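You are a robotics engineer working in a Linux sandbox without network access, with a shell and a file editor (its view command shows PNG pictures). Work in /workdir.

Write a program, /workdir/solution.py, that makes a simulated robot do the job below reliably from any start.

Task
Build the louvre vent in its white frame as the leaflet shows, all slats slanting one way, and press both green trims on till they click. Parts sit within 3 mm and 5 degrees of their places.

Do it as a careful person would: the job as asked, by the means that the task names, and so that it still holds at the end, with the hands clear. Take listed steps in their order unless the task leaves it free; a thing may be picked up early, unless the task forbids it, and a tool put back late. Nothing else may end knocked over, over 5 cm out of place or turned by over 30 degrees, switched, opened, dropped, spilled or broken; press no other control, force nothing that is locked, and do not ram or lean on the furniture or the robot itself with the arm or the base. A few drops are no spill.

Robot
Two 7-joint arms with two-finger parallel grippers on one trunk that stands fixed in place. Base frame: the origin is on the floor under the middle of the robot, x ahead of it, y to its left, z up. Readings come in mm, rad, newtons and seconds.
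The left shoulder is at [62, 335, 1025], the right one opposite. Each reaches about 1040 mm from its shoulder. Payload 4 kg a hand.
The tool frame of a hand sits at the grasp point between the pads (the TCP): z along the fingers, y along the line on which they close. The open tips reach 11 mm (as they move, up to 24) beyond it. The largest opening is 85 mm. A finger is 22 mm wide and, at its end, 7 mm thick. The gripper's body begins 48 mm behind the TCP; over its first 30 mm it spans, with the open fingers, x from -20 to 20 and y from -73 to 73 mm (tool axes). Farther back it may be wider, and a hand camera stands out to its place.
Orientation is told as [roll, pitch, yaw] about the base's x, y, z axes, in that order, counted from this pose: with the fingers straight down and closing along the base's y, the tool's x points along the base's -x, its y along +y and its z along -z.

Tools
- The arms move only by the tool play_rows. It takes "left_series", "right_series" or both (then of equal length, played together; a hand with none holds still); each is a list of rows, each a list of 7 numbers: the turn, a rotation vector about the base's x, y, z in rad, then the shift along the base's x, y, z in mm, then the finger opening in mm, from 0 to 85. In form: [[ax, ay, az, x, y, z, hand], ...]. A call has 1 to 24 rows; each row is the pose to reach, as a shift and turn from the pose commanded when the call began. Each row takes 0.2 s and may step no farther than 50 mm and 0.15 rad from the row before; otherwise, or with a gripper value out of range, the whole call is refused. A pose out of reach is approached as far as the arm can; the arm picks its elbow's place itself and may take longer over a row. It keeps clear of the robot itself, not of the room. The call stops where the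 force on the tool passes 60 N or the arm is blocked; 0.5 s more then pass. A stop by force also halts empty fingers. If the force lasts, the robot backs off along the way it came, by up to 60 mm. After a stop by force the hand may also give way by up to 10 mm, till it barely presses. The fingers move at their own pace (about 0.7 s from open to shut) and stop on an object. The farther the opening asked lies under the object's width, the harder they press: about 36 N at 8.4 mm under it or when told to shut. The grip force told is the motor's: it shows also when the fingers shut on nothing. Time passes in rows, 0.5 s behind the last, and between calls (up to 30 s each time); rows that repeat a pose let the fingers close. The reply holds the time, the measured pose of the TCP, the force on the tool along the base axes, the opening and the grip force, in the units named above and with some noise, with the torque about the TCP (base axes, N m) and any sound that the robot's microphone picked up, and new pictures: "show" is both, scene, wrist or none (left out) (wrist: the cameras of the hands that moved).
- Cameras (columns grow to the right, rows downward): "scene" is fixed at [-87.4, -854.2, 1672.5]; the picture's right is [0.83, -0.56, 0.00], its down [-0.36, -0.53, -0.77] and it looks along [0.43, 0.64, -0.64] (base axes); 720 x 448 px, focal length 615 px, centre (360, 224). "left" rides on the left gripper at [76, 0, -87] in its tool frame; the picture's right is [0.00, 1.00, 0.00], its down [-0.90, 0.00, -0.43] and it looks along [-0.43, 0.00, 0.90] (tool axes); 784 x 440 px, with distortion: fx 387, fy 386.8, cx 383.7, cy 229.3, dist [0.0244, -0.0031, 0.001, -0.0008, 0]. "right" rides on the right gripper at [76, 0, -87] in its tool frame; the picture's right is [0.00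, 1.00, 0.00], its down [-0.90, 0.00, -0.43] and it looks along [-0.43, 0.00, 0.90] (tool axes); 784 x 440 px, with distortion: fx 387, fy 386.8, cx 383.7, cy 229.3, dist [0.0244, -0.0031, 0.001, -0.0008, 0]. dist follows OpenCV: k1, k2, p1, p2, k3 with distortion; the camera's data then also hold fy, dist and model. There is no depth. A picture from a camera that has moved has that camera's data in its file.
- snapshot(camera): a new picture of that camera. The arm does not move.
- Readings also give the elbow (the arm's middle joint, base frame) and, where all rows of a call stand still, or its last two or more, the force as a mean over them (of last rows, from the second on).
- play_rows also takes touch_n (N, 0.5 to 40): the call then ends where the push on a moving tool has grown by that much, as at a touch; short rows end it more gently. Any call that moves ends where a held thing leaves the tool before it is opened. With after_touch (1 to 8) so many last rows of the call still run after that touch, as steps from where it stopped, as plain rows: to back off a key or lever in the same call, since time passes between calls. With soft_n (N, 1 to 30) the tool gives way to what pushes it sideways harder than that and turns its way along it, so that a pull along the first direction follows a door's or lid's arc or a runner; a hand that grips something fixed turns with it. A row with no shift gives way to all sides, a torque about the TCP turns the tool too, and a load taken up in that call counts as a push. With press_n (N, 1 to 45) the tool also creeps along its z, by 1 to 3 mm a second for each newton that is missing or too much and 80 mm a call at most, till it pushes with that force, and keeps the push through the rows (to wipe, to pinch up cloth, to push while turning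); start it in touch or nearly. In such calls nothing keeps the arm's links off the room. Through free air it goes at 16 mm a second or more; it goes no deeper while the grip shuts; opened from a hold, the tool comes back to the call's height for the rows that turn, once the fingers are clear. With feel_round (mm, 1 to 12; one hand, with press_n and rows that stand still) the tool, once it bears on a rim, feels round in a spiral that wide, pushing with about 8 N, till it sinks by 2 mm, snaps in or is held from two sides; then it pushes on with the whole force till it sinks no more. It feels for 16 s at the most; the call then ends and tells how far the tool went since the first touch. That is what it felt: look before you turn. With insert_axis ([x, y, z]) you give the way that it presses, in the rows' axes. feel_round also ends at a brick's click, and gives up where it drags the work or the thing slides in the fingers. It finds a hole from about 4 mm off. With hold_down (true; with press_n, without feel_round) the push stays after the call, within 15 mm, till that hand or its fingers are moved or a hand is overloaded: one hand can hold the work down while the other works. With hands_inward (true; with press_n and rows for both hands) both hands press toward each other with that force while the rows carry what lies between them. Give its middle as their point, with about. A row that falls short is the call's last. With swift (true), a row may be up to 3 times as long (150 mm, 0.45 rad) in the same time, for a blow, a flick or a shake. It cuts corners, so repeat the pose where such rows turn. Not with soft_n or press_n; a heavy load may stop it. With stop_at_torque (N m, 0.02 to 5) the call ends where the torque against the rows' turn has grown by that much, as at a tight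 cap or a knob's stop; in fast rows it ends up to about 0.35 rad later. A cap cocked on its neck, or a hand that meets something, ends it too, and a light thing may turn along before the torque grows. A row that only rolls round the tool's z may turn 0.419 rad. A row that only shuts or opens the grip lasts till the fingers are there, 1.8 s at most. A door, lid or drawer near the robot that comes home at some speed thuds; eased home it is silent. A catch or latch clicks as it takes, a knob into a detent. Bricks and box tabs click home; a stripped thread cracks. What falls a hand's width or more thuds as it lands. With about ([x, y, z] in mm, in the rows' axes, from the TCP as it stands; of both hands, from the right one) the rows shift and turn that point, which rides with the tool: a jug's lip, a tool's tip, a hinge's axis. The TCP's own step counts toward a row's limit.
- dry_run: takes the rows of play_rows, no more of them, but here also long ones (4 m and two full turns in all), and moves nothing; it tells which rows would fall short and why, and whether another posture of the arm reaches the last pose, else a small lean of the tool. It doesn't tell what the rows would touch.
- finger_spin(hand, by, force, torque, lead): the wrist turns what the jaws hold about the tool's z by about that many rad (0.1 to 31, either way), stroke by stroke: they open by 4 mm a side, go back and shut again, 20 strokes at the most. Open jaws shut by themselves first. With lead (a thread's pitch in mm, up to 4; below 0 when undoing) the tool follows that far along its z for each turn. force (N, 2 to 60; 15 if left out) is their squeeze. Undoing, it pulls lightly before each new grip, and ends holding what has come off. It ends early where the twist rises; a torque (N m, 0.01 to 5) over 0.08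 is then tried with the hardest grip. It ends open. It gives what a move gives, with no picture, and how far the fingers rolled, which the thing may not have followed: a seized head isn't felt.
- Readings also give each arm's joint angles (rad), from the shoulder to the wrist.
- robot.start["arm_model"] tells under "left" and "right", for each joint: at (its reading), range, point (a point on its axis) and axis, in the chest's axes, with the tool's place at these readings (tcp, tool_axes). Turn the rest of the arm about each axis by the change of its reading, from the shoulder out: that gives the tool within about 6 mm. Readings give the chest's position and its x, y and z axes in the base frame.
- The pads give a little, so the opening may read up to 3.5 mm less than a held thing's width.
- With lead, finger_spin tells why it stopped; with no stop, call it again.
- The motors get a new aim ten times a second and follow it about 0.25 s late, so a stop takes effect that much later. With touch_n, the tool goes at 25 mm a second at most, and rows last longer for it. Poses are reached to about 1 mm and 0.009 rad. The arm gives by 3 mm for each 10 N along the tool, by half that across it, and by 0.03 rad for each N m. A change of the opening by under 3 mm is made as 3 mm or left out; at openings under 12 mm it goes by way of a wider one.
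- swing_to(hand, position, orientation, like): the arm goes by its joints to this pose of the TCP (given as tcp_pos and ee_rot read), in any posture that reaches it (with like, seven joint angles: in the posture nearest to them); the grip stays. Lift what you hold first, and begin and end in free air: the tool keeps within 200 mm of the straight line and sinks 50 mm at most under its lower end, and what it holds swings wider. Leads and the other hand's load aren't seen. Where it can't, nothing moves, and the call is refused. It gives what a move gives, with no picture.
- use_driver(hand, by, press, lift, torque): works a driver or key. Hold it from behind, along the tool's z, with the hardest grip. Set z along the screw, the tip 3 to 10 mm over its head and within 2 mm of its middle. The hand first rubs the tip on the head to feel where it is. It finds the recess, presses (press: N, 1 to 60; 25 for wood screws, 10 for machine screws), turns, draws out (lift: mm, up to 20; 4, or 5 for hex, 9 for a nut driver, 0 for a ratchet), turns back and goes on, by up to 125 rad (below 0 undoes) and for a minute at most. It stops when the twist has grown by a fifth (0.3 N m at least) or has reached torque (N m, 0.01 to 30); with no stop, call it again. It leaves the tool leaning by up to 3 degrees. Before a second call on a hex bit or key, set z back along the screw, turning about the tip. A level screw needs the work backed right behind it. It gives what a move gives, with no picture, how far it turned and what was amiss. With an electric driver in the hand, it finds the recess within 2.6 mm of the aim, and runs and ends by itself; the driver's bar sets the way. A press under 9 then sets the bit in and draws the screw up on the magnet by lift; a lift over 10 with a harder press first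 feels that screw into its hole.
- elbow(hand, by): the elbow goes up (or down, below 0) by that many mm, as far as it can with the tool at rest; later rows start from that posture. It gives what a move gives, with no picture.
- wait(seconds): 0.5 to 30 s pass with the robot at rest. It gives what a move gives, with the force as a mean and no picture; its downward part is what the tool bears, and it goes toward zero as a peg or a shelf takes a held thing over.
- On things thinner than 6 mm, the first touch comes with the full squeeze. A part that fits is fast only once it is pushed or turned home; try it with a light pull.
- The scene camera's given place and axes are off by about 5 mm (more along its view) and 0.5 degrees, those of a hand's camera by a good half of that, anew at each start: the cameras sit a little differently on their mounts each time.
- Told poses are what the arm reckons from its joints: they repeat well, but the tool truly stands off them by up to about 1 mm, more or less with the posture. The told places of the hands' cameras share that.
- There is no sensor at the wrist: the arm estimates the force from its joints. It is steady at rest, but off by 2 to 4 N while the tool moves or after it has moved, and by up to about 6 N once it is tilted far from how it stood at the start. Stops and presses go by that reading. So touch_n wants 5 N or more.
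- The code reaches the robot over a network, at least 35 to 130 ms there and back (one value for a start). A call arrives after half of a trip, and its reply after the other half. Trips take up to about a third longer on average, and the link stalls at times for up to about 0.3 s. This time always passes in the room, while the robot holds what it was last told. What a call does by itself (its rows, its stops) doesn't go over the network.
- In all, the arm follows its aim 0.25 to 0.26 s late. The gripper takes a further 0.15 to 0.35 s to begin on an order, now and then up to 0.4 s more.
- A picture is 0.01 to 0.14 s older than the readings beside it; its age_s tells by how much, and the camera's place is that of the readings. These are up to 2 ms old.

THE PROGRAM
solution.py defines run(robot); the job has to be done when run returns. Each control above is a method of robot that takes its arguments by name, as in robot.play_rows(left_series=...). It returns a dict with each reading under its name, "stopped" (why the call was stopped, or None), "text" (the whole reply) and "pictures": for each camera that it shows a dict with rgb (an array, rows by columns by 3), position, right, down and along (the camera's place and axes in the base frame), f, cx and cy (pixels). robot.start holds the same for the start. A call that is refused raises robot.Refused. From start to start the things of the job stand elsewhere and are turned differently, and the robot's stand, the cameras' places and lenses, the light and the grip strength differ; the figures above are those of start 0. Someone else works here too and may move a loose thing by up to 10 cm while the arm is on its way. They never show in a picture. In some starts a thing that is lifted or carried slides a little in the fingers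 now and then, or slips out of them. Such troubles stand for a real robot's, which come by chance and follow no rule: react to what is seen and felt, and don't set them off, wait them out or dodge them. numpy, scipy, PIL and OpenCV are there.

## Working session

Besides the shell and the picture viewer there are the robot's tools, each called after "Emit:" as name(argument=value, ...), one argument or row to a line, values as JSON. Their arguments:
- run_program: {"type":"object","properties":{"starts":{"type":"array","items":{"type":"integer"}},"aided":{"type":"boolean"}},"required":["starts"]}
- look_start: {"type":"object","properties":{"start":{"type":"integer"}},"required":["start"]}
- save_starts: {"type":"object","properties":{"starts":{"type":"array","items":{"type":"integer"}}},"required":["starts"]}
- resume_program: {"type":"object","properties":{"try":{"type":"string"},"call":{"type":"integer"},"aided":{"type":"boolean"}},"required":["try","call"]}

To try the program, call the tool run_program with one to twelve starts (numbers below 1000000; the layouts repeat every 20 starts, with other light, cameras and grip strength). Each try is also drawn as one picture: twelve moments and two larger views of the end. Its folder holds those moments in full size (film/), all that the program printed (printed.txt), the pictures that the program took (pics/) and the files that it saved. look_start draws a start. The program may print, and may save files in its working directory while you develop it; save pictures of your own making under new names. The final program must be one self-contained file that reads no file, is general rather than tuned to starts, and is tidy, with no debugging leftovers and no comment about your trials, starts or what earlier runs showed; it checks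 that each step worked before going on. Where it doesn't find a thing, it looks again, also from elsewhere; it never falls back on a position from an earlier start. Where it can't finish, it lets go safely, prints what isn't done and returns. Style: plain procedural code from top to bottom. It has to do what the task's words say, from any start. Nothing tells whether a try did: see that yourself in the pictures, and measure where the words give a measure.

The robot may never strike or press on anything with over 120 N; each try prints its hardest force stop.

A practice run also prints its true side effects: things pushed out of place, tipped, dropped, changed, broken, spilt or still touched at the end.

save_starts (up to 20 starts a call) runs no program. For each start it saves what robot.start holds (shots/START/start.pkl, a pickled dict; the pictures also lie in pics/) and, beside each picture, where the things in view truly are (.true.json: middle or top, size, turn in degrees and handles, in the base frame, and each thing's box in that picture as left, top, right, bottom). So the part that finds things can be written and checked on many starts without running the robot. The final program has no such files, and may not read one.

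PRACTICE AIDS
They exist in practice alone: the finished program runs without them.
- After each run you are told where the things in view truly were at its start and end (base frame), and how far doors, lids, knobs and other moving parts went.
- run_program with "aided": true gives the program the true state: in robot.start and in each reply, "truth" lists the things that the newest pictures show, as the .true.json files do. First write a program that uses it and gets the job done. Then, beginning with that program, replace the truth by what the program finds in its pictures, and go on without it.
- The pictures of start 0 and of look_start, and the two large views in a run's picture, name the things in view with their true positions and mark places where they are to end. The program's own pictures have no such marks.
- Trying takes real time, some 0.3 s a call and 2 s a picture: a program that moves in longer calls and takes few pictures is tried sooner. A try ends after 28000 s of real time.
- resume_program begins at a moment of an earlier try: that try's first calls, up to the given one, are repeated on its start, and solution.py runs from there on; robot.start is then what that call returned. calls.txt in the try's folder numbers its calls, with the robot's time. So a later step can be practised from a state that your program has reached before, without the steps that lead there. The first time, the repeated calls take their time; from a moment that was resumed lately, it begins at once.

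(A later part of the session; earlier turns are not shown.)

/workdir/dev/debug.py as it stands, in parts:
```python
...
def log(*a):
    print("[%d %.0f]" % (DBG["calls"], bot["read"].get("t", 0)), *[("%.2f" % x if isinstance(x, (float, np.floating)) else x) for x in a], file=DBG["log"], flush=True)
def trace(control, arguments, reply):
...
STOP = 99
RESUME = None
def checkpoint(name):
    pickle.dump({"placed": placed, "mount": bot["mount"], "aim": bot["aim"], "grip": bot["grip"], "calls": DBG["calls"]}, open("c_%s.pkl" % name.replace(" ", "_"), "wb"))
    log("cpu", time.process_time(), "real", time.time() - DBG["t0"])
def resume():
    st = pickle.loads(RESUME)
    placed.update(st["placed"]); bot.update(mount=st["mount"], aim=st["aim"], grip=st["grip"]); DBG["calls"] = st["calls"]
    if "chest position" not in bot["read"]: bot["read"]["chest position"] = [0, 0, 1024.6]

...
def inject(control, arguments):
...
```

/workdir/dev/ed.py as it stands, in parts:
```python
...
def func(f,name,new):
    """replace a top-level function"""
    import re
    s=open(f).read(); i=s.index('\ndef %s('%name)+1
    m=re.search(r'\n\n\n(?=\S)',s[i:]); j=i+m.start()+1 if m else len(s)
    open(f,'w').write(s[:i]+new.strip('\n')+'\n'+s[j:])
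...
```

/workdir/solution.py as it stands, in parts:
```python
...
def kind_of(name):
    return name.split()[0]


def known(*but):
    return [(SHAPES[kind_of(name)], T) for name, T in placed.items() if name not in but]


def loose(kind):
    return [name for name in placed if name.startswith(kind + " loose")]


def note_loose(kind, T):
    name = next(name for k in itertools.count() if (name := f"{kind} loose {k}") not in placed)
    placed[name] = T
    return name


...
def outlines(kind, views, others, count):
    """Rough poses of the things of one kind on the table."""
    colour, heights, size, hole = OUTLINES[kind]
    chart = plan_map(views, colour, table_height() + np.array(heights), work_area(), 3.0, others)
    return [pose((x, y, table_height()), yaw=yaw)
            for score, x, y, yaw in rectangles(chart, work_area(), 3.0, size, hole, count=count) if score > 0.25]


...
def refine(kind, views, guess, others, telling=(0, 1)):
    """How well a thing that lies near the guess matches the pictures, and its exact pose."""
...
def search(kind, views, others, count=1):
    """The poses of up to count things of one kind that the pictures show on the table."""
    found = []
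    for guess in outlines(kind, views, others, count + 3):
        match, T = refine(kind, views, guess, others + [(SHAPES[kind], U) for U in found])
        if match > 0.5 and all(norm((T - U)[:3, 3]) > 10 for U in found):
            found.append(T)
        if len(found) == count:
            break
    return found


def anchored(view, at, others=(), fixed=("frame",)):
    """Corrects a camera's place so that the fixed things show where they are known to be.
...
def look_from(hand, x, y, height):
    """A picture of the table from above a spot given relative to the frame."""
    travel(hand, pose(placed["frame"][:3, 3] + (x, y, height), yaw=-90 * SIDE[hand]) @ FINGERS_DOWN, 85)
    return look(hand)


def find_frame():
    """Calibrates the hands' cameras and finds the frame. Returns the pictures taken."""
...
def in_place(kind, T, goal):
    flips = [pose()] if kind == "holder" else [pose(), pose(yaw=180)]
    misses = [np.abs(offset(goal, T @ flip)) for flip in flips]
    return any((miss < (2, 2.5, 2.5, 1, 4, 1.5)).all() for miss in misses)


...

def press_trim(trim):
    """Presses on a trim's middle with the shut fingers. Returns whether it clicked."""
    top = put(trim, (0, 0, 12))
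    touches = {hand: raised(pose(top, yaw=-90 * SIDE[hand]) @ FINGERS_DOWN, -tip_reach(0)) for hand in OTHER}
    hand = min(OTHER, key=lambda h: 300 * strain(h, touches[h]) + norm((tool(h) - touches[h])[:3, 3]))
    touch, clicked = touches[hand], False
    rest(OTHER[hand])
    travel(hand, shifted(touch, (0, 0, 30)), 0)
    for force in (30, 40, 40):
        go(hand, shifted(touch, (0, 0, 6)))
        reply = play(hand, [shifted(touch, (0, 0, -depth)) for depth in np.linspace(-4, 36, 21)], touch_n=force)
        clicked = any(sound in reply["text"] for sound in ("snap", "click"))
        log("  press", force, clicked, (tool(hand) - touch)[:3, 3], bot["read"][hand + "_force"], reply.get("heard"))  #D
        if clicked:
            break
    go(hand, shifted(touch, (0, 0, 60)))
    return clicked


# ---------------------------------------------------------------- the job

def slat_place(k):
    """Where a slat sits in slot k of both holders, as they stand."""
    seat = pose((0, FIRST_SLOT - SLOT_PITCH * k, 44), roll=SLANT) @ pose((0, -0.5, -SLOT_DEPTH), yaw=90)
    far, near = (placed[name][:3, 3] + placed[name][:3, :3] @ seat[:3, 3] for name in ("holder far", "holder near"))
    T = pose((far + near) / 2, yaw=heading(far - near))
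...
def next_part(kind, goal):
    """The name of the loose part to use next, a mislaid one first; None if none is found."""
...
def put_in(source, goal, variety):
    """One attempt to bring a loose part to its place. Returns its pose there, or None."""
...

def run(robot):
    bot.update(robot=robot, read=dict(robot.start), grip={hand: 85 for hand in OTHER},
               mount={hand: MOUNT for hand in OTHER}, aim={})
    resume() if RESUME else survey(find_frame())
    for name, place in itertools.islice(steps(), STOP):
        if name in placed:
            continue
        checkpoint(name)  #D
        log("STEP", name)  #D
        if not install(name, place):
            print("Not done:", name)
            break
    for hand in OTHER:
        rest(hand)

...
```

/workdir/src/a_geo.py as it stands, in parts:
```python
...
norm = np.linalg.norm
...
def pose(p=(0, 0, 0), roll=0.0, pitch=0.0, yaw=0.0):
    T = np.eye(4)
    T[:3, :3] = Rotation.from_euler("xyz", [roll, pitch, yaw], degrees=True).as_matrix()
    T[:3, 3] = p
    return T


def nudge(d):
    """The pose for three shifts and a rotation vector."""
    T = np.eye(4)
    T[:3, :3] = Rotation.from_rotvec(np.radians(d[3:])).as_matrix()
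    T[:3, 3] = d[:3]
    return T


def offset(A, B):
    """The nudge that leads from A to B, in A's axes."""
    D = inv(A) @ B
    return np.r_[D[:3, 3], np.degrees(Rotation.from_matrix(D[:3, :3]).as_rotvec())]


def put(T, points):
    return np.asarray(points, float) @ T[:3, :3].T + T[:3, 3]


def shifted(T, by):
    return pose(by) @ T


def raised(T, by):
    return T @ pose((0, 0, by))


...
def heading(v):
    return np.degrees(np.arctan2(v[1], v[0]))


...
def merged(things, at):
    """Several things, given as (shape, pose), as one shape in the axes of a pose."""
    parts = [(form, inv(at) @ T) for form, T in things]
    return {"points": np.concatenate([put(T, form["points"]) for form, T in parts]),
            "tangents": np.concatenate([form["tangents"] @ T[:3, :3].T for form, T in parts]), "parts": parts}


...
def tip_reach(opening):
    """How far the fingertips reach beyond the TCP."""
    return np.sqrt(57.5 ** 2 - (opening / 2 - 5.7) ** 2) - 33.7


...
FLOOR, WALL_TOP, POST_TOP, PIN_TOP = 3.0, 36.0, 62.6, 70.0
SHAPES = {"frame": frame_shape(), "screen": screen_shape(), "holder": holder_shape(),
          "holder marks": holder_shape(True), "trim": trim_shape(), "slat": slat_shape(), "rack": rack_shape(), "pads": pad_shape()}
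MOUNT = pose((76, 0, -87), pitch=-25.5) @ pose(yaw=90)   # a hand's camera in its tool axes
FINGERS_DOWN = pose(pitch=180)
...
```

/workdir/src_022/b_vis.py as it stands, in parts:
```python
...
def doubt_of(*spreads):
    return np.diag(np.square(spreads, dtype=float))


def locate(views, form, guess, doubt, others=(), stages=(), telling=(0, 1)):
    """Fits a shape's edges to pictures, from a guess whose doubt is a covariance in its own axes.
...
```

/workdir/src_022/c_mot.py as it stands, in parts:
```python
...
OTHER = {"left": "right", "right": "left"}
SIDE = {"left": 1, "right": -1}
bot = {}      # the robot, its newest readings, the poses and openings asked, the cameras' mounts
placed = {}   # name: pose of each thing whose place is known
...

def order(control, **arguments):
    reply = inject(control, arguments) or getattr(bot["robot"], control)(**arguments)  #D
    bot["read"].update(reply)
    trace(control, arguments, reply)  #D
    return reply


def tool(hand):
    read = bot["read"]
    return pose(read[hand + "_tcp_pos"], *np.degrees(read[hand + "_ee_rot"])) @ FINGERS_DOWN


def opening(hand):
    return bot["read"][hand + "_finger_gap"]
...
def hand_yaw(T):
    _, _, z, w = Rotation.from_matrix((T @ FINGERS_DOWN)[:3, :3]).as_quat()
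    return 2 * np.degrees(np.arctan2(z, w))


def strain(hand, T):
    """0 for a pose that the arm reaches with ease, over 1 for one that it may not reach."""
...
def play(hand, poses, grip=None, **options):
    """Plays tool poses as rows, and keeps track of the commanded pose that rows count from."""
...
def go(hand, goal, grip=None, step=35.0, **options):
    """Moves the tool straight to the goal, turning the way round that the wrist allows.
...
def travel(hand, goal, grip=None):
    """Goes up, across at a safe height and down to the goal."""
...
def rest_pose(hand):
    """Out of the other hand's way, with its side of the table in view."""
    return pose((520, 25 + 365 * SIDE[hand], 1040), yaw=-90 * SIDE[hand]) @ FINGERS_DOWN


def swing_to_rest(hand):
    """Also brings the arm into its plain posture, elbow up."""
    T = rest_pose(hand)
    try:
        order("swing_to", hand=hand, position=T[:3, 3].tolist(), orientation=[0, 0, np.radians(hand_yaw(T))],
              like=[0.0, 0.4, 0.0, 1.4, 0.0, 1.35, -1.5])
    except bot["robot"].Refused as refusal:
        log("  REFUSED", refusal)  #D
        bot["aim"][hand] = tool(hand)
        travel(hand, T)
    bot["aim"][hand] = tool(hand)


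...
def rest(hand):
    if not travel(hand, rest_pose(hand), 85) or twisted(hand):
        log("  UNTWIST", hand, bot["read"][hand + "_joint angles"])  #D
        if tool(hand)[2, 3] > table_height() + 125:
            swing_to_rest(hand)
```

```bash
cd /workdir && python3 - <<'E'
from dev.ed import *
func(c,'order','''
def order(control, **arguments):
    """Calls a control of the robot and keeps its readings. A refused call counts as stopped."""
    try:
        reply = getattr(bot["robot"], control)(**arguments)  #R reply = inject(control, arguments) or getattr(bot["robot"], control)(**arguments)
    except bot["robot"].Refused as refusal:
        log("  REFUSED", refusal)  #D
        return {"stopped": "refused", "text": str(refusal)}
    bot["read"].update(reply)
    bot["clicks"] += any(sound in str(reply.get("heard")) for sound in ("snap", "click"))
    trace(control, arguments, reply)  #D
    return reply
''')
func(c,'swing_to_rest','''
def swing_to_rest(hand):
    """Also brings the arm into its plain posture, elbow up."""
    T = rest_pose(hand)
    reply = order("swing_to", hand=hand, position=T[:3, 3].tolist(), orientation=[0, 0, np.radians(hand_yaw(T))],
                  like=[0.0, 0.4, 0.0, 1.4, 0.0, 1.35, -1.5])
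    bot["aim"][hand] = tool(hand)
    if reply["stopped"]:
        travel(hand, T)
''')
sub(c,'''bot = {}      # the robot, its newest readings, the poses and openings asked, the cameras' mounts''','''bot = {}      # the robot, its newest readings, the poses and openings asked, the cameras' mounts, clicks heard''')
func(d,'survey','''
def find_rack(views):
    """Notes the places of the rack and of the slats that stand in it."""
    row = [(SHAPES["slat"], pose((34 * (k - 3.5), 0, 8))) for k in range(8)]
    for guess in outlines("rack", views, known(), 1):
        guess = guess @ pose(yaw=90 if guess[1, 0] < 0 else -90)
        T, match, _ = locate(views, merged(row, np.eye(4)), guess, doubt_of(22, 6, 1, 0.3, 0.3, 2),
                             known() + [(SHAPES["rack"], guess)], ([0, 5], [1], [0, 5]))
        log("rack", match, offset(guess, T))  #D
        if match > 0.4:
            placed["rack"] = T
            for _, at in row:
                note_loose("slat", T @ at)


def survey(overviews):
    """Notes the places of the frame, the rack and the loose parts; looks from elsewhere while any is missing."""
    counts = {"screen": 1, "trim": 2, "holder": 2}
    for k, (x, y, height) in enumerate(((-70, 130, 230), (-30, 260, 270), (-130, 200, 290))):
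        views = []
        for hand in OTHER:
            views.append(look_from(hand, x, y * SIDE[hand], height))
            go(hand, rest_pose(hand))
        if k == 0:
            fits = [refine("frame", [view], placed["frame"], []) for view in views]
            seen = [offset(placed["frame"], T) for match, T in fits if match > 0.5] or [np.zeros(6)]
            F = placed["frame"] @ nudge(np.mean(seen, axis=0))
            placed["frame"] = pose(F[:3, 3], yaw=heading(F[:, 0]))
        views = [anchored(view, placed["frame"])[0] for view in overviews[:2] + views]
        for kind, count in counts.items():
            for T in search(kind, views, known(), count - len(loose(kind))):
                note_loose(kind, T)
        if "rack" not in placed:
            find_rack(views)
        if "rack" in placed and all(len(loose(kind)) == count for kind, count in counts.items()):
            break
        log("  SURVEY AGAIN", list(placed))  #D
    for name, T in placed.items():  #D
        log(name, T[:3, 3], heading(T[:, 0]))  #D
''')
sub(d,'''    for guess in outlines(kind, views, others, count + 3):
        match, T = refine(kind, views, guess, others + [(SHAPES[kind], U) for U in found])
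        if match > 0.5 and all(norm((T - U)[:3, 3]) > 10 for U in found):
            found.append(T)
        if len(found) == count:
            break
    return found''','''    for guess in outlines(kind, views, others, count + 3):
        if len(found) < count:
            match, T = refine(kind, views, guess, others + [(SHAPES[kind], U) for U in found])
            if match > 0.5 and all(norm((T - U)[:3, 3]) > 10 for U in found + [U for _, U in others]):
                found.append(T)
    return found''')
func(e,'press_trim','''
def press_trim(trim, clicks):
    """Presses on a trim's middle with the shut fingers. Returns whether the count of clicks has grown."""
    top = put(trim, (0, 0, 12))
    touches = {hand: raised(pose(top, yaw=-90 * SIDE[hand]) @ FINGERS_DOWN, -tip_reach(0)) for hand in OTHER}
    hand = min(OTHER, key=lambda h: 300 * strain(h, touches[h]) + norm((tool(h) - touches[h])[:3, 3]))
    touch = touches[hand]
    rest(OTHER[hand])
    travel(hand, shifted(touch, (0, 0, 30)), 0)
    for force in (30, 40, 40):
        if go(hand, shifted(touch, (0, 0, 6))):
            play(hand, [shifted(touch, (0, 0, -depth)) for depth in np.linspace(-4, 36, 21)], touch_n=force)
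        log("  press", force, bot["clicks"] > clicks, (tool(hand) - touch)[:3, 3], bot["read"][hand + "_force"])  #D
        if bot["clicks"] > clicks:
            break
    go(hand, shifted(touch, (0, 0, 60)))
    return bot["clicks"] > clicks
''')
func(e,'steps','''
def place_of(name):
    kind, which = kind_of(name), name.split()[-1]
    if kind == "slat":
        return slat_place(int(which) - 1)
    x, z = {"screen": (0, FLOOR), "holder": (55, FLOOR), "trim": (54.5, POST_TOP + 1)}[kind]
    return placed["frame"] @ pose((x if which == "far" else -x, 0, z))
''')
sub(e,'''# ---------------------------------------------------------------- the job

''','''# ---------------------------------------------------------------- the job

STEPS = ["screen", "holder far", "holder near", *(f"slat {k}" for k in range(1, 9)), "trim far", "trim near"]


''')
func(e,'install','''
def install(name):
    """Puts a part in its place, with new attempts after a miss or a drop. Returns whether it is there."""
    kind, goal, clicks = kind_of(name), place_of(name), bot["clicks"]
    checkpoint(name)  #D
    log("STEP", name)  #D
    for attempt in range(10):
        source = next_part(kind, goal)
        if source is None:
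            return False
        T = placed.pop(source) if in_place(kind, placed[source], goal) else put_in(source, goal, max(0, attempt - 1))
        if T is not None:
            placed[name] = T
            return kind != "trim" or press_trim(goal, clicks)
    return False
''')
func(e,'run','''
def run(robot):
    bot.update(robot=robot, read=dict(robot.start), grip={hand: 85 for hand in OTHER},
               mount={hand: MOUNT for hand in OTHER}, aim={}, clicks=0)
    to_do, overviews = list(STEPS), find_frame()  #R to_do, overviews = list(STEPS[:STOP]), resume() if RESUME else find_frame()
    if "frame" in placed:
        survey(overviews)  #R to_do = [n for n in to_do if n not in placed] if RESUME else survey(overviews) or to_do
        while to_do and install(to_do[0]):
            to_do.pop(0)
    for hand in OTHER:
        rest(hand)
    print("Not done: " + ", ".join(to_do) if to_do else "The vent is built.")
''')
E
cat > dev/build.sh <<'E'
#!/bin/bash
# usage: build.sh [extra file]  (dev build)
cd /workdir
cat src/a_geo.py dev/debug.py src/b_vis.py src/c_mot.py $(ls src/d_*.py src/e_*.py) $1 | sed -E 's/^( *)[^ ].*  #R (.*)$/\1\2/' > solution.py
python3 -m py_compile solution.py
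E
cat > dev/final.sh <<'E'
#!/bin/bash
cd /workdir
cat src/a_geo.py src/b_vis.py src/c_mot.py $(ls src/d_*.py src/e_*.py) | grep -v '  #D$' | sed -E 's/  #R .*$//' > solution.py
python3 -m py_compile solution.py; python3 -m pyflakes solution.py 2>/dev/null; wc -l solution.py
E
chmod +x dev/*.sh; dev/final.sh; grep -n "log(\|note(\|keep(\|#D\|#R\|dbg" solution.py; dev/build.sh; grep -n "inject(control\|RESUME" solution.py | cut -c1-150; sed -i 's/|DRAG/|DRAG\\|MISS\\|MOVED\\|SURVEY/' dev/ev; cat dev/ev
```

```text
1459 solution.py
353:        r, g, b = np.log(cv2.GaussianBlur(view["image"], (0, 0), 0.7).clip(0, 255) + 6).transpose(2, 0, 1)
750:    light = np.log(view["image"] + 25)
240:RESUME = None
245:    st = pickle.loads(RESUME)
252:def inject(control, arguments):
486:        reply = inject(control, arguments) or getattr(bot["robot"], control)(**arguments)
1561:    to_do, overviews = list(STEPS[:STOP]), resume() if RESUME else find_frame()
1563:        to_do = [n for n in to_do if n not in placed] if RESUME else survey(overviews) or to_do
#!/bin/bash
# events of a run
for d in /workdir/runs/$1*/; do echo "== $(basename $d) $(cat $d/printed.txt | tail -2 | tr '\n' ' ' | cut -c1-200)"; grep "LOST\|FOUND\|not found\|CLOSE\|SHORT\|lay down\|in giver\|plan.*None\|JAM\|UNTW\|REFUS\|lookout sh\|plan.*', -\?90,\|NUDGE\|DRAG\|MISS\|MOVED\|SURVEY\|out of reach\|blocked" $d/log.txt | sed 's/np.float64//; s/array//; s/  */ /g' | cut -c1-125 | head -${2:-40}; done
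```

Emit:
run_program(
  starts=[20,21,22,23,24,25,26,27,28,29,30,31],
)

```text
start 20: the program ran to its end; ended at 736 s after 369 calls; force stops 0; side effects: none; picture: runs/024_start20/film.png
truly, at the start (base frame, mm): insect screen middle [484.0, 321.0, 749.0], turned 13.0 degrees; slat holder middle [345.0, 2.0, 762.0], turned -86.0 degrees; slat holder middle [421.0, 49.0, 762.0], turned -94.0 degrees; louvre slat middle [399.0, -282.0, 769.0], turned 0.0 degrees; louvre slat middle [433.0, -282.0, 769.0], turned 0.0 degrees; louvre slat middle [467.0, -282.0, 769.0], turned 0.0 degrees; louvre slat middle [501.0, -282.0, 769.0], turned 0.0 degrees; louvre slat middle [535.0, -282.0, 769.0], turned 0.0 degrees; louvre slat middle [569.0, -282.0, 769.0], turned 0.0 degrees; louvre slat middle [603.0, -282.0, 769.0], turned 0.0 degrees; louvre slat middle [637.0, -282.0, 769.0], turned 0.0 degrees; cover trim middle [518.0, 222.0, 746.0], turned 0.0 degrees; cover trim middle [493.0, -177.0, 746.0], turned 0.0 degrees; louvre frame middle [558.0, 20.0, 775.0], turned -90.0 degrees; louvre leaflet middle [843.0, 24.0, 873.0], turned -80.0 degrees
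truly, at the end (base frame, mm): insect screen middle [558.0, 20.0, 752.0], turned 90.0 degrees; slat holder middle [503.0, 22.0, 765.0], turned -90.0 degrees; slat holder middle [614.0, 21.0, 765.0], turned -90.0 degrees; louvre slat middle [559.0, 133.0, 782.0], turned 90.0 degrees; louvre slat middle [559.0, 101.0, 782.0], turned 90.0 degrees; louvre slat middle [559.0, 69.0, 782.0], turned 90.0 degrees; louvre slat middle [559.0, 37.0, 782.0], turned 90.0 degrees; louvre slat middle [560.0, 5.0, 782.0], turned 90.0 degrees; louvre slat middle [559.0, -27.0, 782.0], turned 90.0 degrees; louvre slat middle [559.0, -59.0, 782.0], turned 90.0 degrees; louvre slat middle [559.0, -91.0, 782.0], turned 90.0 degrees; cover trim middle [613.0, 21.0, 809.0], turned 90.0 degrees; cover trim middle [504.0, 21.0, 809.0], turned 90.0 degrees
The vent is built.

start 21: the program ran to its end; ended at 719 s after 361 calls; force stops 0; side effects: none; picture: runs/024_start21/film.png
truly, at the start (base frame, mm): insect screen middle [630.0, 431.0, 749.0], turned 10.0 degrees; slat holder middle [483.0, 116.0, 762.0], turned -91.0 degrees; slat holder middle [395.0, 111.0, 762.0], turned 102.0 degrees; louvre slat middle [449.0, -182.0, 769.0], turned 0.0 degrees; louvre slat middle [483.0, -182.0, 769.0], turned 0.0 degrees; louvre slat middle [517.0, -182.0, 769.0], turned 0.0 degrees; louvre slat middle [551.0, -182.0, 769.0], turned 0.0 degrees; louvre slat middle [585.0, -182.0, 769.0], turned 0.0 degrees; louvre slat middle [619.0, -182.0, 769.0], turned 0.0 degrees; louvre slat middle [653.0, -182.0, 769.0], turned 0.0 degrees; louvre slat middle [687.0, -182.0, 769.0], turned 0.0 degrees; cover trim middle [546.0, 320.0, 746.0], turned -3.0 degrees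; cover trim middle [561.0, -76.0, 746.0], turned -2.0 degrees; louvre frame middle [608.0, 120.0, 775.0], turned -90.0 degrees; louvre leaflet middle [875.0, 89.0, 873.0], turned -95.0 degrees
truly, at the end (base frame, mm): insect screen middle [609.0, 120.0, 752.0], turned 90.0 degrees; slat holder middle [664.0, 121.0, 765.0], turned -90.0 degrees; slat holder middle [554.0, 121.0, 765.0], turned -90.0 degrees; louvre slat middle [609.0, 232.0, 782.0], turned 90.0 degrees; louvre slat middle [607.0, 200.0, 782.0], turned 90.0 degrees; louvre slat middle [609.0, 168.0, 782.0], turned 90.0 degrees; louvre slat middle [610.0, 136.0, 782.0], turned 90.0 degrees; louvre slat middle [609.0, 104.0, 782.0], turned 90.0 degrees; louvre slat middle [609.0, 72.0, 782.0], turned 90.0 degrees; louvre slat middle [609.0, 40.0, 782.0], turned 90.0 degrees; louvre slat middle [609.0, 8.0, 782.0], turned 90.0 degrees; cover trim middle [554.0, 120.0, 809.0], turned 90.0 degrees; cover trim middle [663.0, 120.0, 809.0], turned 90.0 degrees; louvre frame middle [609.0, 120.0, 775.0], turned -90.0 degrees
The vent is built.

start 22: the program ran to its end; ended at 632 s after 332 calls; force stops 0; side effects: none; picture: runs/024_start22/film.png
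truly, at the start (base frame, mm): insect screen middle [531.0, 285.0, 749.0], turned -3.0 degrees; slat holder middle [436.0, -53.0, 762.0], turned -82.0 degrees; slat holder middle [374.0, -37.0, 762.0], turned -93.0 degrees; louvre slat middle [399.0, -332.0, 769.0], turned 0.0 degrees; louvre slat middle [433.0, -332.0, 769.0], turned 0.0 degrees; louvre slat middle [467.0, -332.0, 769.0], turned 0.0 degrees; louvre slat middle [501.0, -332.0, 769.0], turned 0.0 degrees; louvre slat middle [535.0, -332.0, 769.0], turned 0.0 degrees; louvre slat middle [569.0, -332.0, 769.0], turned 0.0 degrees; louvre slat middle [603.0, -332.0, 769.0], turned 0.0 degrees; louvre slat middle [637.0, -332.0, 769.0], turned 0.0 degrees; cover trim middle [550.0, 167.0, 746.0], turned 1.0 degrees; cover trim middle [491.0, -229.0, 746.0], turned 3.0 degrees; louvre frame middle [558.0, -30.0, 775.0], turned -90.0 degrees; louvre leaflet middle [844.0, 74.0, 873.0], turned -97.0 degrees
truly, at the end (base frame, mm): insect screen middle [559.0, -31.0, 752.0], turned -90.0 degrees; slat holder middle [614.0, -30.0, 765.0], turned -90.0 degrees; slat holder middle [504.0, -30.0, 765.0], turned -90.0 degrees; louvre slat middle [560.0, 81.0, 782.0], turned 90.0 degrees; louvre slat middle [558.0, 49.0, 782.0], turned 90.0 degrees; louvre slat middle [558.0, 17.0, 782.0], turned 90.0 degrees; louvre slat middle [558.0, -15.0, 782.0], turned 90.0 degrees; louvre slat middle [558.0, -47.0, 782.0], turned 90.0 degrees; louvre slat middle [558.0, -79.0, 782.0], turned 90.0 degrees; louvre slat middle [560.0, -111.0, 782.0], turned 90.0 degrees; louvre slat middle [557.0, -143.0, 782.0], turned 90.0 degrees; cover trim middle [613.0, -31.0, 809.0], turned 90.0 degrees; cover trim middle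 [504.0, -30.0, 809.0], turned 90.0 degrees; louvre frame middle [559.0, -31.0, 775.0], turned -90.0 degrees
The vent is built.

start 23: the program ran to its end; ended at 762 s after 379 calls; force stops 1, the hardest at 75 N; side effects: none; picture: runs/024_start23/film.png
truly, at the start (base frame, mm): insect screen middle [665.0, 374.0, 749.0], turned -167.0 degrees; slat holder middle [490.0, 86.0, 762.0], turned -94.0 degrees; slat holder middle [412.0, 90.0, 762.0], turned 88.0 degrees; louvre slat middle [449.0, -232.0, 769.0], turned 0.0 degrees; louvre slat middle [483.0, -232.0, 769.0], turned 0.0 degrees; louvre slat middle [517.0, -232.0, 769.0], turned 0.0 degrees; louvre slat middle [551.0, -232.0, 769.0], turned 0.0 degrees; louvre slat middle [585.0, -232.0, 769.0], turned 0.0 degrees; louvre slat middle [619.0, -232.0, 769.0], turned 0.0 degrees; louvre slat middle [653.0, -232.0, 769.0], turned 0.0 degrees; louvre slat middle [687.0, -232.0, 769.0], turned 0.0 degrees; cover trim middle [531.0, 263.0, 746.0], turned 2.0 degrees; cover trim middle [564.0, -140.0, 746.0], turned 1.0 degrees; louvre frame middle [608.0, 70.0, 775.0], turned -90.0 degrees; louvre leaflet middle [850.0, 20.0, 873.0], turned -89.0 degrees
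truly, at the end (base frame, mm): insect screen middle [609.0, 70.0, 752.0], turned -90.0 degrees; slat holder middle [664.0, 71.0, 765.0], turned -90.0 degrees; slat holder middle [554.0, 71.0, 765.0], turned -90.0 degrees; louvre slat middle [609.0, 182.0, 782.0], turned 90.0 degrees; louvre slat middle [609.0, 150.0, 782.0], turned 90.0 degrees; louvre slat middle [609.0, 118.0, 782.0], turned 90.0 degrees; louvre slat middle [608.0, 86.0, 782.0], turned 90.0 degrees; louvre slat middle [608.0, 54.0, 782.0], turned 90.0 degrees; louvre slat middle [609.0, 22.0, 782.0], turned 90.0 degrees; louvre slat middle [609.0, -10.0, 782.0], turned 90.0 degrees; louvre slat middle [608.0, -42.0, 782.0], turned 90.0 degrees; cover trim middle [554.0, 70.0, 809.0], turned 90.0 degrees; cover trim middle [663.0, 71.0, 809.0], turned -90.0 degrees; louvre frame middle [608.0, 70.0, 775.0], turned -90.0 degrees
The vent is built.

start 24: the program ran to its end; ended at 630 s after 333 calls; force stops 0; side effects: none; picture: runs/024_start24/film.png
truly, at the start (base frame, mm): insect screen middle [481.0, 339.0, 749.0], turned -173.0 degrees; slat holder middle [426.0, 25.0, 762.0], turned -92.0 degrees; slat holder middle [361.0, -6.0, 762.0], turned 91.0 degrees; louvre slat middle [399.0, -282.0, 769.0], turned 0.0 degrees; louvre slat middle [433.0, -282.0, 769.0], turned 0.0 degrees; louvre slat middle [467.0, -282.0, 769.0], turned 0.0 degrees; louvre slat middle [501.0, -282.0, 769.0], turned 0.0 degrees; louvre slat middle [535.0, -282.0, 769.0], turned 0.0 degrees; louvre slat middle [569.0, -282.0, 769.0], turned 0.0 degrees; louvre slat middle [603.0, -282.0, 769.0], turned 0.0 degrees; louvre slat middle [637.0, -282.0, 769.0], turned 0.0 degrees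; cover trim middle [480.0, 221.0, 746.0], turned 6.0 degrees; cover trim middle [491.0, -193.0, 746.0], turned -1.0 degrees; louvre frame middle [558.0, 20.0, 775.0], turned -90.0 degrees
truly, at the end (base frame, mm): insect screen middle [558.0, 20.0, 752.0], turned -90.0 degrees; slat holder middle [614.0, 22.0, 765.0], turned -90.0 degrees; slat holder middle [504.0, 21.0, 765.0], turned -90.0 degrees; louvre slat middle [559.0, 133.0, 782.0], turned 90.0 degrees; louvre slat middle [558.0, 101.0, 782.0], turned 90.0 degrees; louvre slat middle [559.0, 69.0, 782.0], turned 90.0 degrees; louvre slat middle [557.0, 37.0, 782.0], turned 90.0 degrees; louvre slat middle [558.0, 5.0, 782.0], turned 90.0 degrees; louvre slat middle [559.0, -27.0, 782.0], turned 90.0 degrees; louvre slat middle [559.0, -59.0, 782.0], turned 90.0 degrees; louvre slat middle [559.0, -91.0, 782.0], turned 90.0 degrees; cover trim middle [613.0, 21.0, 809.0], turned 90.0 degrees; cover trim middle [504.0, 20.0, 809.0], turned 90.0 degrees
The vent is built.

start 25: the program ran to its end; ended at 643 s after 329 calls; force stops 0; side effects: none; picture: runs/024_start25/film.png
truly, at the start (base frame, mm): insect screen middle [474.0, 424.0, 749.0], turned 12.0 degrees; slat holder middle [395.0, 135.0, 762.0], turned 90.0 degrees; slat holder middle [428.0, 107.0, 762.0], turned -89.0 degrees; louvre slat middle [399.0, -182.0, 769.0], turned 0.0 degrees; louvre slat middle [433.0, -182.0, 769.0], turned 0.0 degrees; louvre slat middle [467.0, -182.0, 769.0], turned 0.0 degrees; louvre slat middle [501.0, -182.0, 769.0], turned 0.0 degrees; louvre slat middle [535.0, -182.0, 769.0], turned 0.0 degrees; louvre slat middle [569.0, -182.0, 769.0], turned 0.0 degrees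; louvre slat middle [603.0, -182.0, 769.0], turned 0.0 degrees; louvre slat middle [637.0, -182.0, 769.0], turned 0.0 degrees; cover trim middle [521.0, 311.0, 746.0], turned -2.0 degrees; cover trim middle [493.0, -90.0, 746.0], turned 1.0 degrees; louvre frame middle [558.0, 120.0, 775.0], turned -90.0 degrees
truly, at the end (base frame, mm): insect screen middle [558.0, 119.0, 752.0], turned 90.0 degrees; slat holder middle [614.0, 120.0, 765.0], turned -90.0 degrees; louvre slat middle [560.0, 232.0, 782.0], turned 90.0 degrees; louvre slat middle [559.0, 200.0, 782.0], turned 90.0 degrees; louvre slat middle [559.0, 168.0, 782.0], turned 90.0 degrees; louvre slat middle [559.0, 136.0, 782.0], turned 90.0 degrees; louvre slat middle [559.0, 104.0, 782.0], turned 90.0 degrees; louvre slat middle [559.0, 72.0, 782.0], turned 90.0 degrees; louvre slat middle [560.0, 40.0, 782.0], turned 90.0 degrees; louvre slat middle [560.0, 8.0, 782.0], turned 90.0 degrees; cover trim middle [613.0, 120.0, 809.0], turned 90.0 degrees; cover trim middle [504.0, 120.0, 809.0], turned 90.0 degrees; louvre frame middle [558.0, 120.0, 775.0], turned -90.0 degrees
The vent is built.

start 26: the program ran to its end; ended at 1221 s after 356 calls; force stops 0; side effects: none; picture: runs/024_start26/film.png
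truly, at the start (base frame, mm): insect screen middle [520.0, 293.0, 749.0], turned 0.0 degrees; slat holder middle [288.0, -53.0, 762.0], turned -96.0 degrees; slat holder middle [358.0, 7.0, 762.0], turned -97.0 degrees; louvre slat middle [349.0, -332.0, 769.0], turned 0.0 degrees; louvre slat middle [383.0, -332.0, 769.0], turned 0.0 degrees; louvre slat middle [417.0, -332.0, 769.0], turned 0.0 degrees; louvre slat middle [451.0, -332.0, 769.0], turned 0.0 degrees; louvre slat middle [485.0, -332.0, 769.0], turned 0.0 degrees; louvre slat middle [519.0, -332.0, 769.0], turned 0.0 degrees; louvre slat middle [553.0, -332.0, 769.0], turned 0.0 degrees; louvre slat middle [587.0, -332.0, 769.0], turned 0.0 degrees; cover trim middle [500.0, 184.0, 746.0], turned 3.0 degrees; cover trim middle [440.0, -230.0, 746.0], turned -1.0 degrees; louvre frame middle [508.0, -30.0, 775.0], turned -90.0 degrees; louvre leaflet middle [762.0, -128.0, 873.0], turned -95.0 degrees
truly, at the end (base frame, mm): insect screen middle [508.0, -30.0, 752.0], turned -90.0 degrees; slat holder middle [563.0, -30.0, 765.0], turned -90.0 degrees; louvre slat middle [349.0, -332.0, 769.0], turned 0.0 degrees; louvre slat middle [383.0, -332.0, 769.0], turned 0.0 degrees; louvre slat middle [417.0, -332.0, 769.0], turned 0.0 degrees; louvre slat middle [451.0, -332.0, 769.0], turned 0.0 degrees; louvre slat middle [485.0, -332.0, 769.0], turned 0.0 degrees; louvre slat middle [519.0, -332.0, 769.0], turned 0.0 degrees; louvre slat middle [553.0, -332.0, 769.0], turned 0.0 degrees; louvre slat middle [587.0, -332.0, 769.0], turned 0.0 degrees; cover trim middle [500.0, 184.0, 746.0], turned 3.0 degrees; cover trim middle [440.0, -230.0, 746.0], turned -1.0 degrees; louvre leaflet middle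 [762.0, -128.0, 873.0], turned -95.0 degrees; louvre frame middle [508.0, -30.0, 775.0], turned -90.0 degrees
Not done: holder near, slat 1, slat 2, slat 3, slat 4, slat 5, slat 6, slat 7, slat 8, trim far, trim near

start 27: the program ran to its end; ended at 1243 s after 447 calls; force stops 0; side effects: none; picture: runs/024_start27/film.png
truly, at the start (base frame, mm): insect screen middle [610.0, 326.0, 749.0], turned -1.0 degrees; slat holder middle [428.0, 55.0, 762.0], turned -92.0 degrees; slat holder middle [482.0, -5.0, 762.0], turned -91.0 degrees; louvre slat middle [449.0, -282.0, 769.0], turned 0.0 degrees; louvre slat middle [483.0, -282.0, 769.0], turned 0.0 degrees; louvre slat middle [517.0, -282.0, 769.0], turned 0.0 degrees; louvre slat middle [551.0, -282.0, 769.0], turned 0.0 degrees; louvre slat middle [585.0, -282.0, 769.0], turned 0.0 degrees; louvre slat middle [619.0, -282.0, 769.0], turned 0.0 degrees; louvre slat middle [653.0, -282.0, 769.0], turned 0.0 degrees; louvre slat middle [687.0, -282.0, 769.0], turned 0.0 degrees; cover trim middle [552.0, 240.0, 746.0], turned 1.0 degrees; cover trim middle [521.0, -187.0, 746.0], turned 1.0 degrees; louvre frame middle [608.0, 20.0, 775.0], turned -90.0 degrees; louvre leaflet middle [891.0, -10.0, 873.0], turned -100.0 degrees
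truly, at the end (base frame, mm): insect screen middle [607.0, 19.0, 752.0], turned 90.0 degrees; slat holder middle [553.0, 18.0, 765.0], turned -90.0 degrees; slat holder middle [661.0, 19.0, 765.0], turned -90.0 degrees; louvre slat middle [448.0, 40.0, 761.0], turned -180.0 degrees; louvre slat middle [483.0, -282.0, 769.0], turned 0.0 degrees; louvre slat middle [517.0, -282.0, 769.0], turned 0.0 degrees; louvre slat middle [551.0, -282.0, 769.0], turned 0.0 degrees; louvre slat middle [585.0, -282.0, 769.0], turned 0.0 degrees; louvre slat middle [619.0, -282.0, 769.0], turned 0.0 degrees; louvre slat middle [653.0, -282.0, 769.0], turned 0.0 degrees; louvre slat middle [687.0, -282.0, 769.0], turned 0.0 degrees; cover trim middle [552.0, 240.0, 746.0], turned 1.0 degrees; cover trim middle [521.0, -187.0, 746.0], turned 1.0 degrees
Not done: slat 1, slat 2, slat 3, slat 4, slat 5, slat 6, slat 7, slat 8, trim far, trim near

start 28: the program ran to its end; ended at 620 s after 328 calls; force stops 0; side effects: none; picture: runs/024_start28/film.png
truly, at the start (base frame, mm): insect screen middle [424.0, 281.0, 749.0], turned -6.0 degrees; slat holder middle [289.0, -59.0, 762.0], turned 100.0 degrees; slat holder middle [362.0, -25.0, 762.0], turned 89.0 degrees; louvre slat middle [349.0, -332.0, 769.0], turned 0.0 degrees; louvre slat middle [383.0, -332.0, 769.0], turned 0.0 degrees; louvre slat middle [417.0, -332.0, 769.0], turned 0.0 degrees; louvre slat middle [451.0, -332.0, 769.0], turned 0.0 degrees; louvre slat middle [485.0, -332.0, 769.0], turned 0.0 degrees; louvre slat middle [519.0, -332.0, 769.0], turned 0.0 degrees; louvre slat middle [553.0, -332.0, 769.0], turned 0.0 degrees; louvre slat middle [587.0, -332.0, 769.0],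 turned 0.0 degrees; cover trim middle [448.0, 185.0, 746.0], turned -2.0 degrees; cover trim middle [575.0, -231.0, 746.0], turned 2.0 degrees; louvre frame middle [508.0, -30.0, 775.0], turned -90.0 degrees; louvre leaflet middle [761.0, 55.0, 873.0], turned -96.0 degrees
truly, at the end (base frame, mm): insect screen middle [508.0, -32.0, 752.0], turned -90.0 degrees; slat holder middle [454.0, -30.0, 765.0], turned -90.0 degrees; slat holder middle [565.0, -30.0, 765.0], turned -90.0 degrees; louvre slat middle [508.0, 81.0, 782.0], turned 90.0 degrees; louvre slat middle [509.0, 49.0, 782.0], turned 90.0 degrees; louvre slat middle [509.0, 17.0, 782.0], turned 90.0 degrees; louvre slat middle [510.0, -15.0, 782.0], turned 90.0 degrees; louvre slat middle [509.0, -47.0, 782.0], turned 90.0 degrees; louvre slat middle [509.0, -79.0, 782.0], turned 90.0 degrees; louvre slat middle [510.0, -111.0, 782.0], turned 90.0 degrees; louvre slat middle [509.0, -143.0, 782.0], turned 90.0 degrees; cover trim middle [454.0, -31.0, 809.0], turned -90.0 degrees; cover trim middle [563.0, -31.0, 809.0], turned -90.0 degrees; louvre frame middle [509.0, -31.0, 775.0], turned -90.0 degrees
The vent is built.

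start 29: the program ran to its end; ended at 696 s after 356 calls; force stops 0; side effects: none; picture: runs/024_start29/film.png
truly, at the start (base frame, mm): insect screen middle [551.0, 267.0, 749.0], turned -10.0 degrees; slat holder middle [330.0, -40.0, 762.0], turned 94.0 degrees; slat holder middle [385.0, -41.0, 762.0], turned -87.0 degrees; louvre slat middle [349.0, -332.0, 769.0], turned 0.0 degrees; louvre slat middle [383.0, -332.0, 769.0], turned 0.0 degrees; louvre slat middle [417.0, -332.0, 769.0], turned 0.0 degrees; louvre slat middle [451.0, -332.0, 769.0], turned 0.0 degrees; louvre slat middle [485.0, -332.0, 769.0], turned 0.0 degrees; louvre slat middle [519.0, -332.0, 769.0], turned 0.0 degrees; louvre slat middle [553.0, -332.0, 769.0], turned 0.0 degrees; louvre slat middle [587.0, -332.0, 769.0], turned 0.0 degrees; cover trim middle [468.0, 172.0, 746.0], turned 0.0 degrees; cover trim middle [432.0, -241.0, 746.0], turned -1.0 degrees; louvre frame middle [508.0, -30.0, 775.0], turned -90.0 degrees; louvre leaflet middle [745.0, -63.0, 873.0], turned -90.0 degrees
truly, at the end (base frame, mm): insect screen middle [508.0, -30.0, 752.0], turned -90.0 degrees; slat holder middle [454.0, -28.0, 765.0], turned -90.0 degrees; slat holder middle [564.0, -29.0, 765.0], turned -90.0 degrees; louvre slat middle [509.0, 83.0, 782.0], turned 90.0 degrees; louvre slat middle [510.0, 51.0, 782.0], turned 90.0 degrees; louvre slat middle [509.0, 19.0, 782.0], turned 90.0 degrees; louvre slat middle [509.0, -13.0, 782.0], turned 90.0 degrees; louvre slat middle [509.0, -45.0, 782.0], turned 90.0 degrees; louvre slat middle [509.0, -77.0, 782.0], turned 90.0 degrees; louvre slat middle [509.0, -109.0, 782.0], turned 90.0 degrees; louvre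 slat middle [508.0, -141.0, 782.0], turned 90.0 degrees; cover trim middle [563.0, -30.0, 809.0], turned 90.0 degrees; cover trim middle [454.0, -29.0, 809.0], turned 90.0 degrees; louvre leaflet middle [745.0, -63.0, 873.0], turned -90.0 degrees; louvre frame middle [509.0, -29.0, 775.0], turned -90.0 degrees
The vent is built.

start 30: the program ran to its end; ended at 598 s after 325 calls; force stops 0; side effects: none; picture: runs/024_start30/film.png
truly, at the start (base frame, mm): insect screen middle [544.0, 292.0, 749.0], turned 8.0 degrees; slat holder middle [403.0, -27.0, 762.0], turned -90.0 degrees; slat holder middle [443.0, -34.0, 762.0], turned -91.0 degrees; louvre slat middle [399.0, -332.0, 769.0], turned 0.0 degrees; louvre slat middle [433.0, -332.0, 769.0], turned 0.0 degrees; louvre slat middle [467.0, -332.0, 769.0], turned 0.0 degrees; louvre slat middle [501.0, -332.0, 769.0], turned 0.0 degrees; louvre slat middle [535.0, -332.0, 769.0], turned 0.0 degrees; louvre slat middle [569.0, -332.0, 769.0], turned 0.0 degrees; louvre slat middle [603.0, -332.0, 769.0], turned 0.0 degrees; louvre slat middle [637.0, -332.0, 769.0], turned 0.0 degrees; cover trim middle [530.0, 200.0, 746.0], turned 0.0 degrees; cover trim middle [488.0, -240.0, 746.0], turned 0.0 degrees; louvre frame middle [558.0, -30.0, 775.0], turned -90.0 degrees
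truly, at the end (base frame, mm): insect screen middle [559.0, -31.0, 752.0], turned -90.0 degrees; slat holder middle [504.0, -29.0, 765.0], turned -90.0 degrees; slat holder middle [614.0, -29.0, 765.0], turned -90.0 degrees; louvre slat middle [559.0, 82.0, 782.0], turned 90.0 degrees; louvre slat middle [559.0, 50.0, 782.0], turned 90.0 degrees; louvre slat middle [559.0, 18.0, 782.0], turned 90.0 degrees; louvre slat middle [559.0, -14.0, 782.0], turned 90.0 degrees; louvre slat middle [560.0, -46.0, 782.0], turned 90.0 degrees; louvre slat middle [559.0, -78.0, 782.0], turned 90.0 degrees; louvre slat middle [560.0, -110.0, 782.0], turned 90.0 degrees; louvre slat middle [560.0, -142.0, 782.0], turned 90.0 degrees; cover trim middle [613.0, -30.0, 809.0], turned 90.0 degrees; cover trim middle [504.0, -30.0, 809.0], turned -90.0 degrees; louvre frame middle [559.0, -30.0, 775.0], turned -90.0 degrees; louvre leaflet middle [798.0, -93.0, 873.0], turned -90.0 degrees
The vent is built.

start 31: the program ran to its end; ended at 760 s after 373 calls; force stops 0; side effects: none; picture: runs/024_start31/film.png
truly, at the start (base frame, mm): insect screen middle [498.0, 333.0, 749.0], turned -8.0 degrees; slat holder middle [405.0, 41.0, 762.0], turned -97.0 degrees; slat holder middle [484.0, 28.0, 762.0], turned -82.0 degrees; louvre slat middle [449.0, -282.0, 769.0], turned 0.0 degrees; louvre slat middle [483.0, -282.0, 769.0], turned 0.0 degrees; louvre slat middle [517.0, -282.0, 769.0], turned 0.0 degrees; louvre slat middle [551.0, -282.0, 769.0], turned 0.0 degrees; louvre slat middle [585.0, -282.0, 769.0], turned 0.0 degrees; louvre slat middle [619.0, -282.0, 769.0], turned 0.0 degrees; louvre slat middle [653.0, -282.0, 769.0], turned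 0.0 degrees; louvre slat middle [687.0, -282.0, 769.0], turned 0.0 degrees; cover trim middle [541.0, 225.0, 746.0], turned -1.0 degrees; cover trim middle [541.0, -170.0, 746.0], turned -1.0 degrees; louvre frame middle [608.0, 20.0, 775.0], turned -90.0 degrees
truly, at the end (base frame, mm): insect screen middle [609.0, 20.0, 752.0], turned 90.0 degrees; slat holder middle [554.0, 21.0, 765.0], turned -90.0 degrees; slat holder middle [663.0, 21.0, 765.0], turned -90.0 degrees; louvre slat middle [609.0, 132.0, 782.0], turned 90.0 degrees; louvre slat middle [609.0, 100.0, 782.0], turned 90.0 degrees; louvre slat middle [609.0, 68.0, 782.0], turned 90.0 degrees; louvre slat middle [609.0, 36.0, 782.0], turned 90.0 degrees; louvre slat middle [609.0, 4.0, 782.0], turned 90.0 degrees; louvre slat middle [608.0, -28.0, 782.0], turned 90.0 degrees; louvre slat middle [608.0, -60.0, 782.0], turned 90.0 degrees; louvre slat middle [609.0, -92.0, 782.0], turned 90.0 degrees; cover trim middle [554.0, 20.0, 809.0], turned 90.0 degrees; cover trim middle [663.0, 20.0, 809.0], turned 90.0 degrees
The vent is built.
```

```bash
cd /workdir && dev/ev 024 14
```

```text
== 024_start20 The vent is built. 
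[185 361] LOST slat [ -21.62 -302.7 88.4 -0.06 -0.17 0.03]
[196 378] FOUND slat 0.82 [ -22.52 -295.43 8.65 -0.46 -0.01 0.15] up [ 0. -0.01 1. ]
[300 580] FOUND trim 0.98 [ 51.58 237.98 0.17 0.66 -0.71 89.03] up [ 0.02 -0. 1. ]
[308 608] FOUND trim 0.98 [ 51.81 237.98 0.19 0.61 -0.58 89. ] up [0.01 0. 1. ]
== 024_start21 The vent is built. 
[28 78] FOUND screen 0.75 [-36.29 304.75 0.96 21.73 25.48 -79.52] up [-0.51 -0. 0.86]
[41 127] FOUND screen 0.98 [-36.38 305.6 0.86 -0.15 -0.56 -81.44] up [0.01 0. 1. ]
[157 359] MISS slat
== 024_start22 The vent is built. 
[105 224] MISS slat
== 024_start23 The vent is built. 
[28 87] MISS screen
[34 94] JAM
[36 99] lay down [-160. -20. -3. 0. 0. 180.]
[40 109] SHORT left [-0.49 1.62 29.17 -0.51 -0.85 0.08]
[54 134] FOUND screen 0.99 [-157.63 -130.68 47.72 -1.41 -0.18 0.26] up [ 0. -0.02 1. ]
[63 167] FOUND screen 0.98 [-157.77 -130.41 47.82 -1.42 -0.32 0.21] up [ 0.01 -0.02 1. ]
== 024_start24 The vent is built. 
[282 538] SHORT left [ 0.72 -0.61 7.95 0.14 0.14 -0.16]
[283 540] MISS trim
[289 550] SHORT left [-1.53 -1.05 5.52 0.07 -0.1 0. ]
== 024_start25 The vent is built. 
[53 134] MISS holder
== 024_start26 Not done: holder near, slat 1, slat 2, slat 3, slat 4, slat 5, slat 6, slat 7, slat 8, trim far, trim near 
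[72 156] LOST holder [-219.86 -21.22 87.34 0.05 -0.14 -5.75]
[84 178] FOUND holder 0.60 [ -31.61 -8.25 -0.57 0.08 0.49 -179.57] up [-0. -0.01 1. ]
[93 224] FOUND holder 0.60 [ 16.21 10.05 -1.64 -0.09 -0.58 180. ] up [-0. -0.01 1. ]
[108 276] FOUND holder 0.60 [ 15.36 8.44 -0.68 -0.15 -0.25 -179.88] up [0. 0. 1.]
[134 354] FOUND holder 0.60 [15.23 30.7 -1.24 -0.01 0.13 0.11] up [-0. -0. 1.]
[158 422] FOUND holder 0.60 [ 15.32 7.52 -0.95 -0.15 -0.09 -179.91] up [0. 0. 1.]
[180 488] not found holder 0.00 [-32.39 -8.7 16.93 136.23 0.62 117.18] up [ 0.99 0.01 -0.15]
[188 529] not found holder 0.00 [-34.11 -8.21 5.35 2.28 82.59 1.31] up [-0.99 0.04 0.13]
[197 574] not found holder 0.43 [ -29.62 0.68 58.73 2.38 -152.18 10.03] up [ 0.46 -0.12 -0.88]
[205 615] not found holder 0.00 [-32.5 -20.16 17.39 134.52 1.8 118.34] up [ 0.99 0.02 -0.13]
[214 660] not found holder 0.00 [ -32.32 -27.55 16.13 -134.04 2.37 -117.87] up [ 0.99 -0.04 -0.13]
[222 701] FOUND holder 0.60 [-24.2 37.94 -0.61 0.16 -0.21 179.99] up [ 0. -0. 1.]
[230 743] FOUND holder 0.60 [16.34 21.01 0.16 -0.09 -0.11 0.13] up [ 0. -0. 1.]
[251 812] FOUND holder 0.60 [ 15.17 14.29 -2.57 0.01 -0.2 179.97] up [ 0. -0. 1.]
== 024_start27 Not done: slat 1, slat 2, slat 3, slat 4, slat 5, slat 6, slat 7, slat 8, trim far, trim near 
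[95 199] LOST slat [-158.04 -301.89 88.49 -0.18 -0.24 -0.05]
[106 215] FOUND slat 0.72 [-159.43 -297.2 2.11 0.14 0.04 -0.73] up [-0. 0. 1.]
[122 264] JAM
[124 268] lay down [-160. 20. 0. 0. 0. 180.]
[141 302] not found slat 0.51 [-298.79 92.97 15.96 -0.83 114.75 -0.75] up [-0.91 -0.02 -0.42]
[150 335] not found slat 0.25 [-320.74 5.93 0.12 69.96 71.52 -69.9 ] up [-1. -0.03 -0.03]
[159 369] not found slat 0.54 [-302.56 93.4 1.21 -0.03 95.78 -0.09] up [-0.99 -0. -0.1 ]
[168 402] not found slat 0.19 [-321.08 -35.85 -0.13 -67.91 71.49 70.51] up [-1. 0.04 -0. ]
[176 426] not found slat 0.44 [-301.34 -36.59 8.94 -0.16 106.55 -0.35] up [-0.96 -0.01 -0.28]
[185 462] not found slat 0.18 [-320.6 49.16 0.56 -66.97 69.87 69. ] up [-1. 0.01 0.02]
[193 486] not found slat 0.45 [-301.07 184.36 2.18 0.66 91.25 0.2 ] up [-1. 0.01 -0.02]
[201 522] not found slat 0.37 [-307.79 236.92 1.87 -3.24 81.51 -4.33] up [-0.99 -0.08 0.15]
[209 557] not found slat 0.22 [-320.13 364.23 0.75 69.73 71.15 -69.39] up [-1. -0.02 -0.02]
[217 582] not found slat 0.22 [-306.79 86.05 1.78 -0.72 90.46 -1.54] up [-1. -0.03 -0.01]
== 024_start28 The vent is built. 
== 024_start29 The vent is built. 
[253 485] LOST slat [ 79.38 -301.41 92.53 -0. -0. 29.35]
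[264 503] FOUND slat 0.83 [ 78.85 -301.41 23.62 -0.07 -0.92 12.67] up [ 0.02 -0. 1. ]
[266 531] UNTWIST right [0.653, 0.527, 1.119, 1.442, -0.468, 1.464, -1.112]
[283 562] MISS slat
== 024_start30 The vent is built. 
== 024_start31 The vent is built. 
[70 162] LOST holder [-202.63 21.4 87.64 -0.13 -0. -6.46]
[81 182] FOUND holder 0.83 [-208.95 22.45 0.33 -0.27 -1.03 -6.74] up [ 0.02 -0. 1. ]
[99 249] MISS holder
[188 408] LOST slat [ -57.24 -301.82 86.57 -0.16 -0.2 -0.04]
[199 426] FOUND slat 0.85 [ -57.87 -302.45 8.17 -0.26 -0.5 -0.11] up [ 0.01 -0. 1. ]
```

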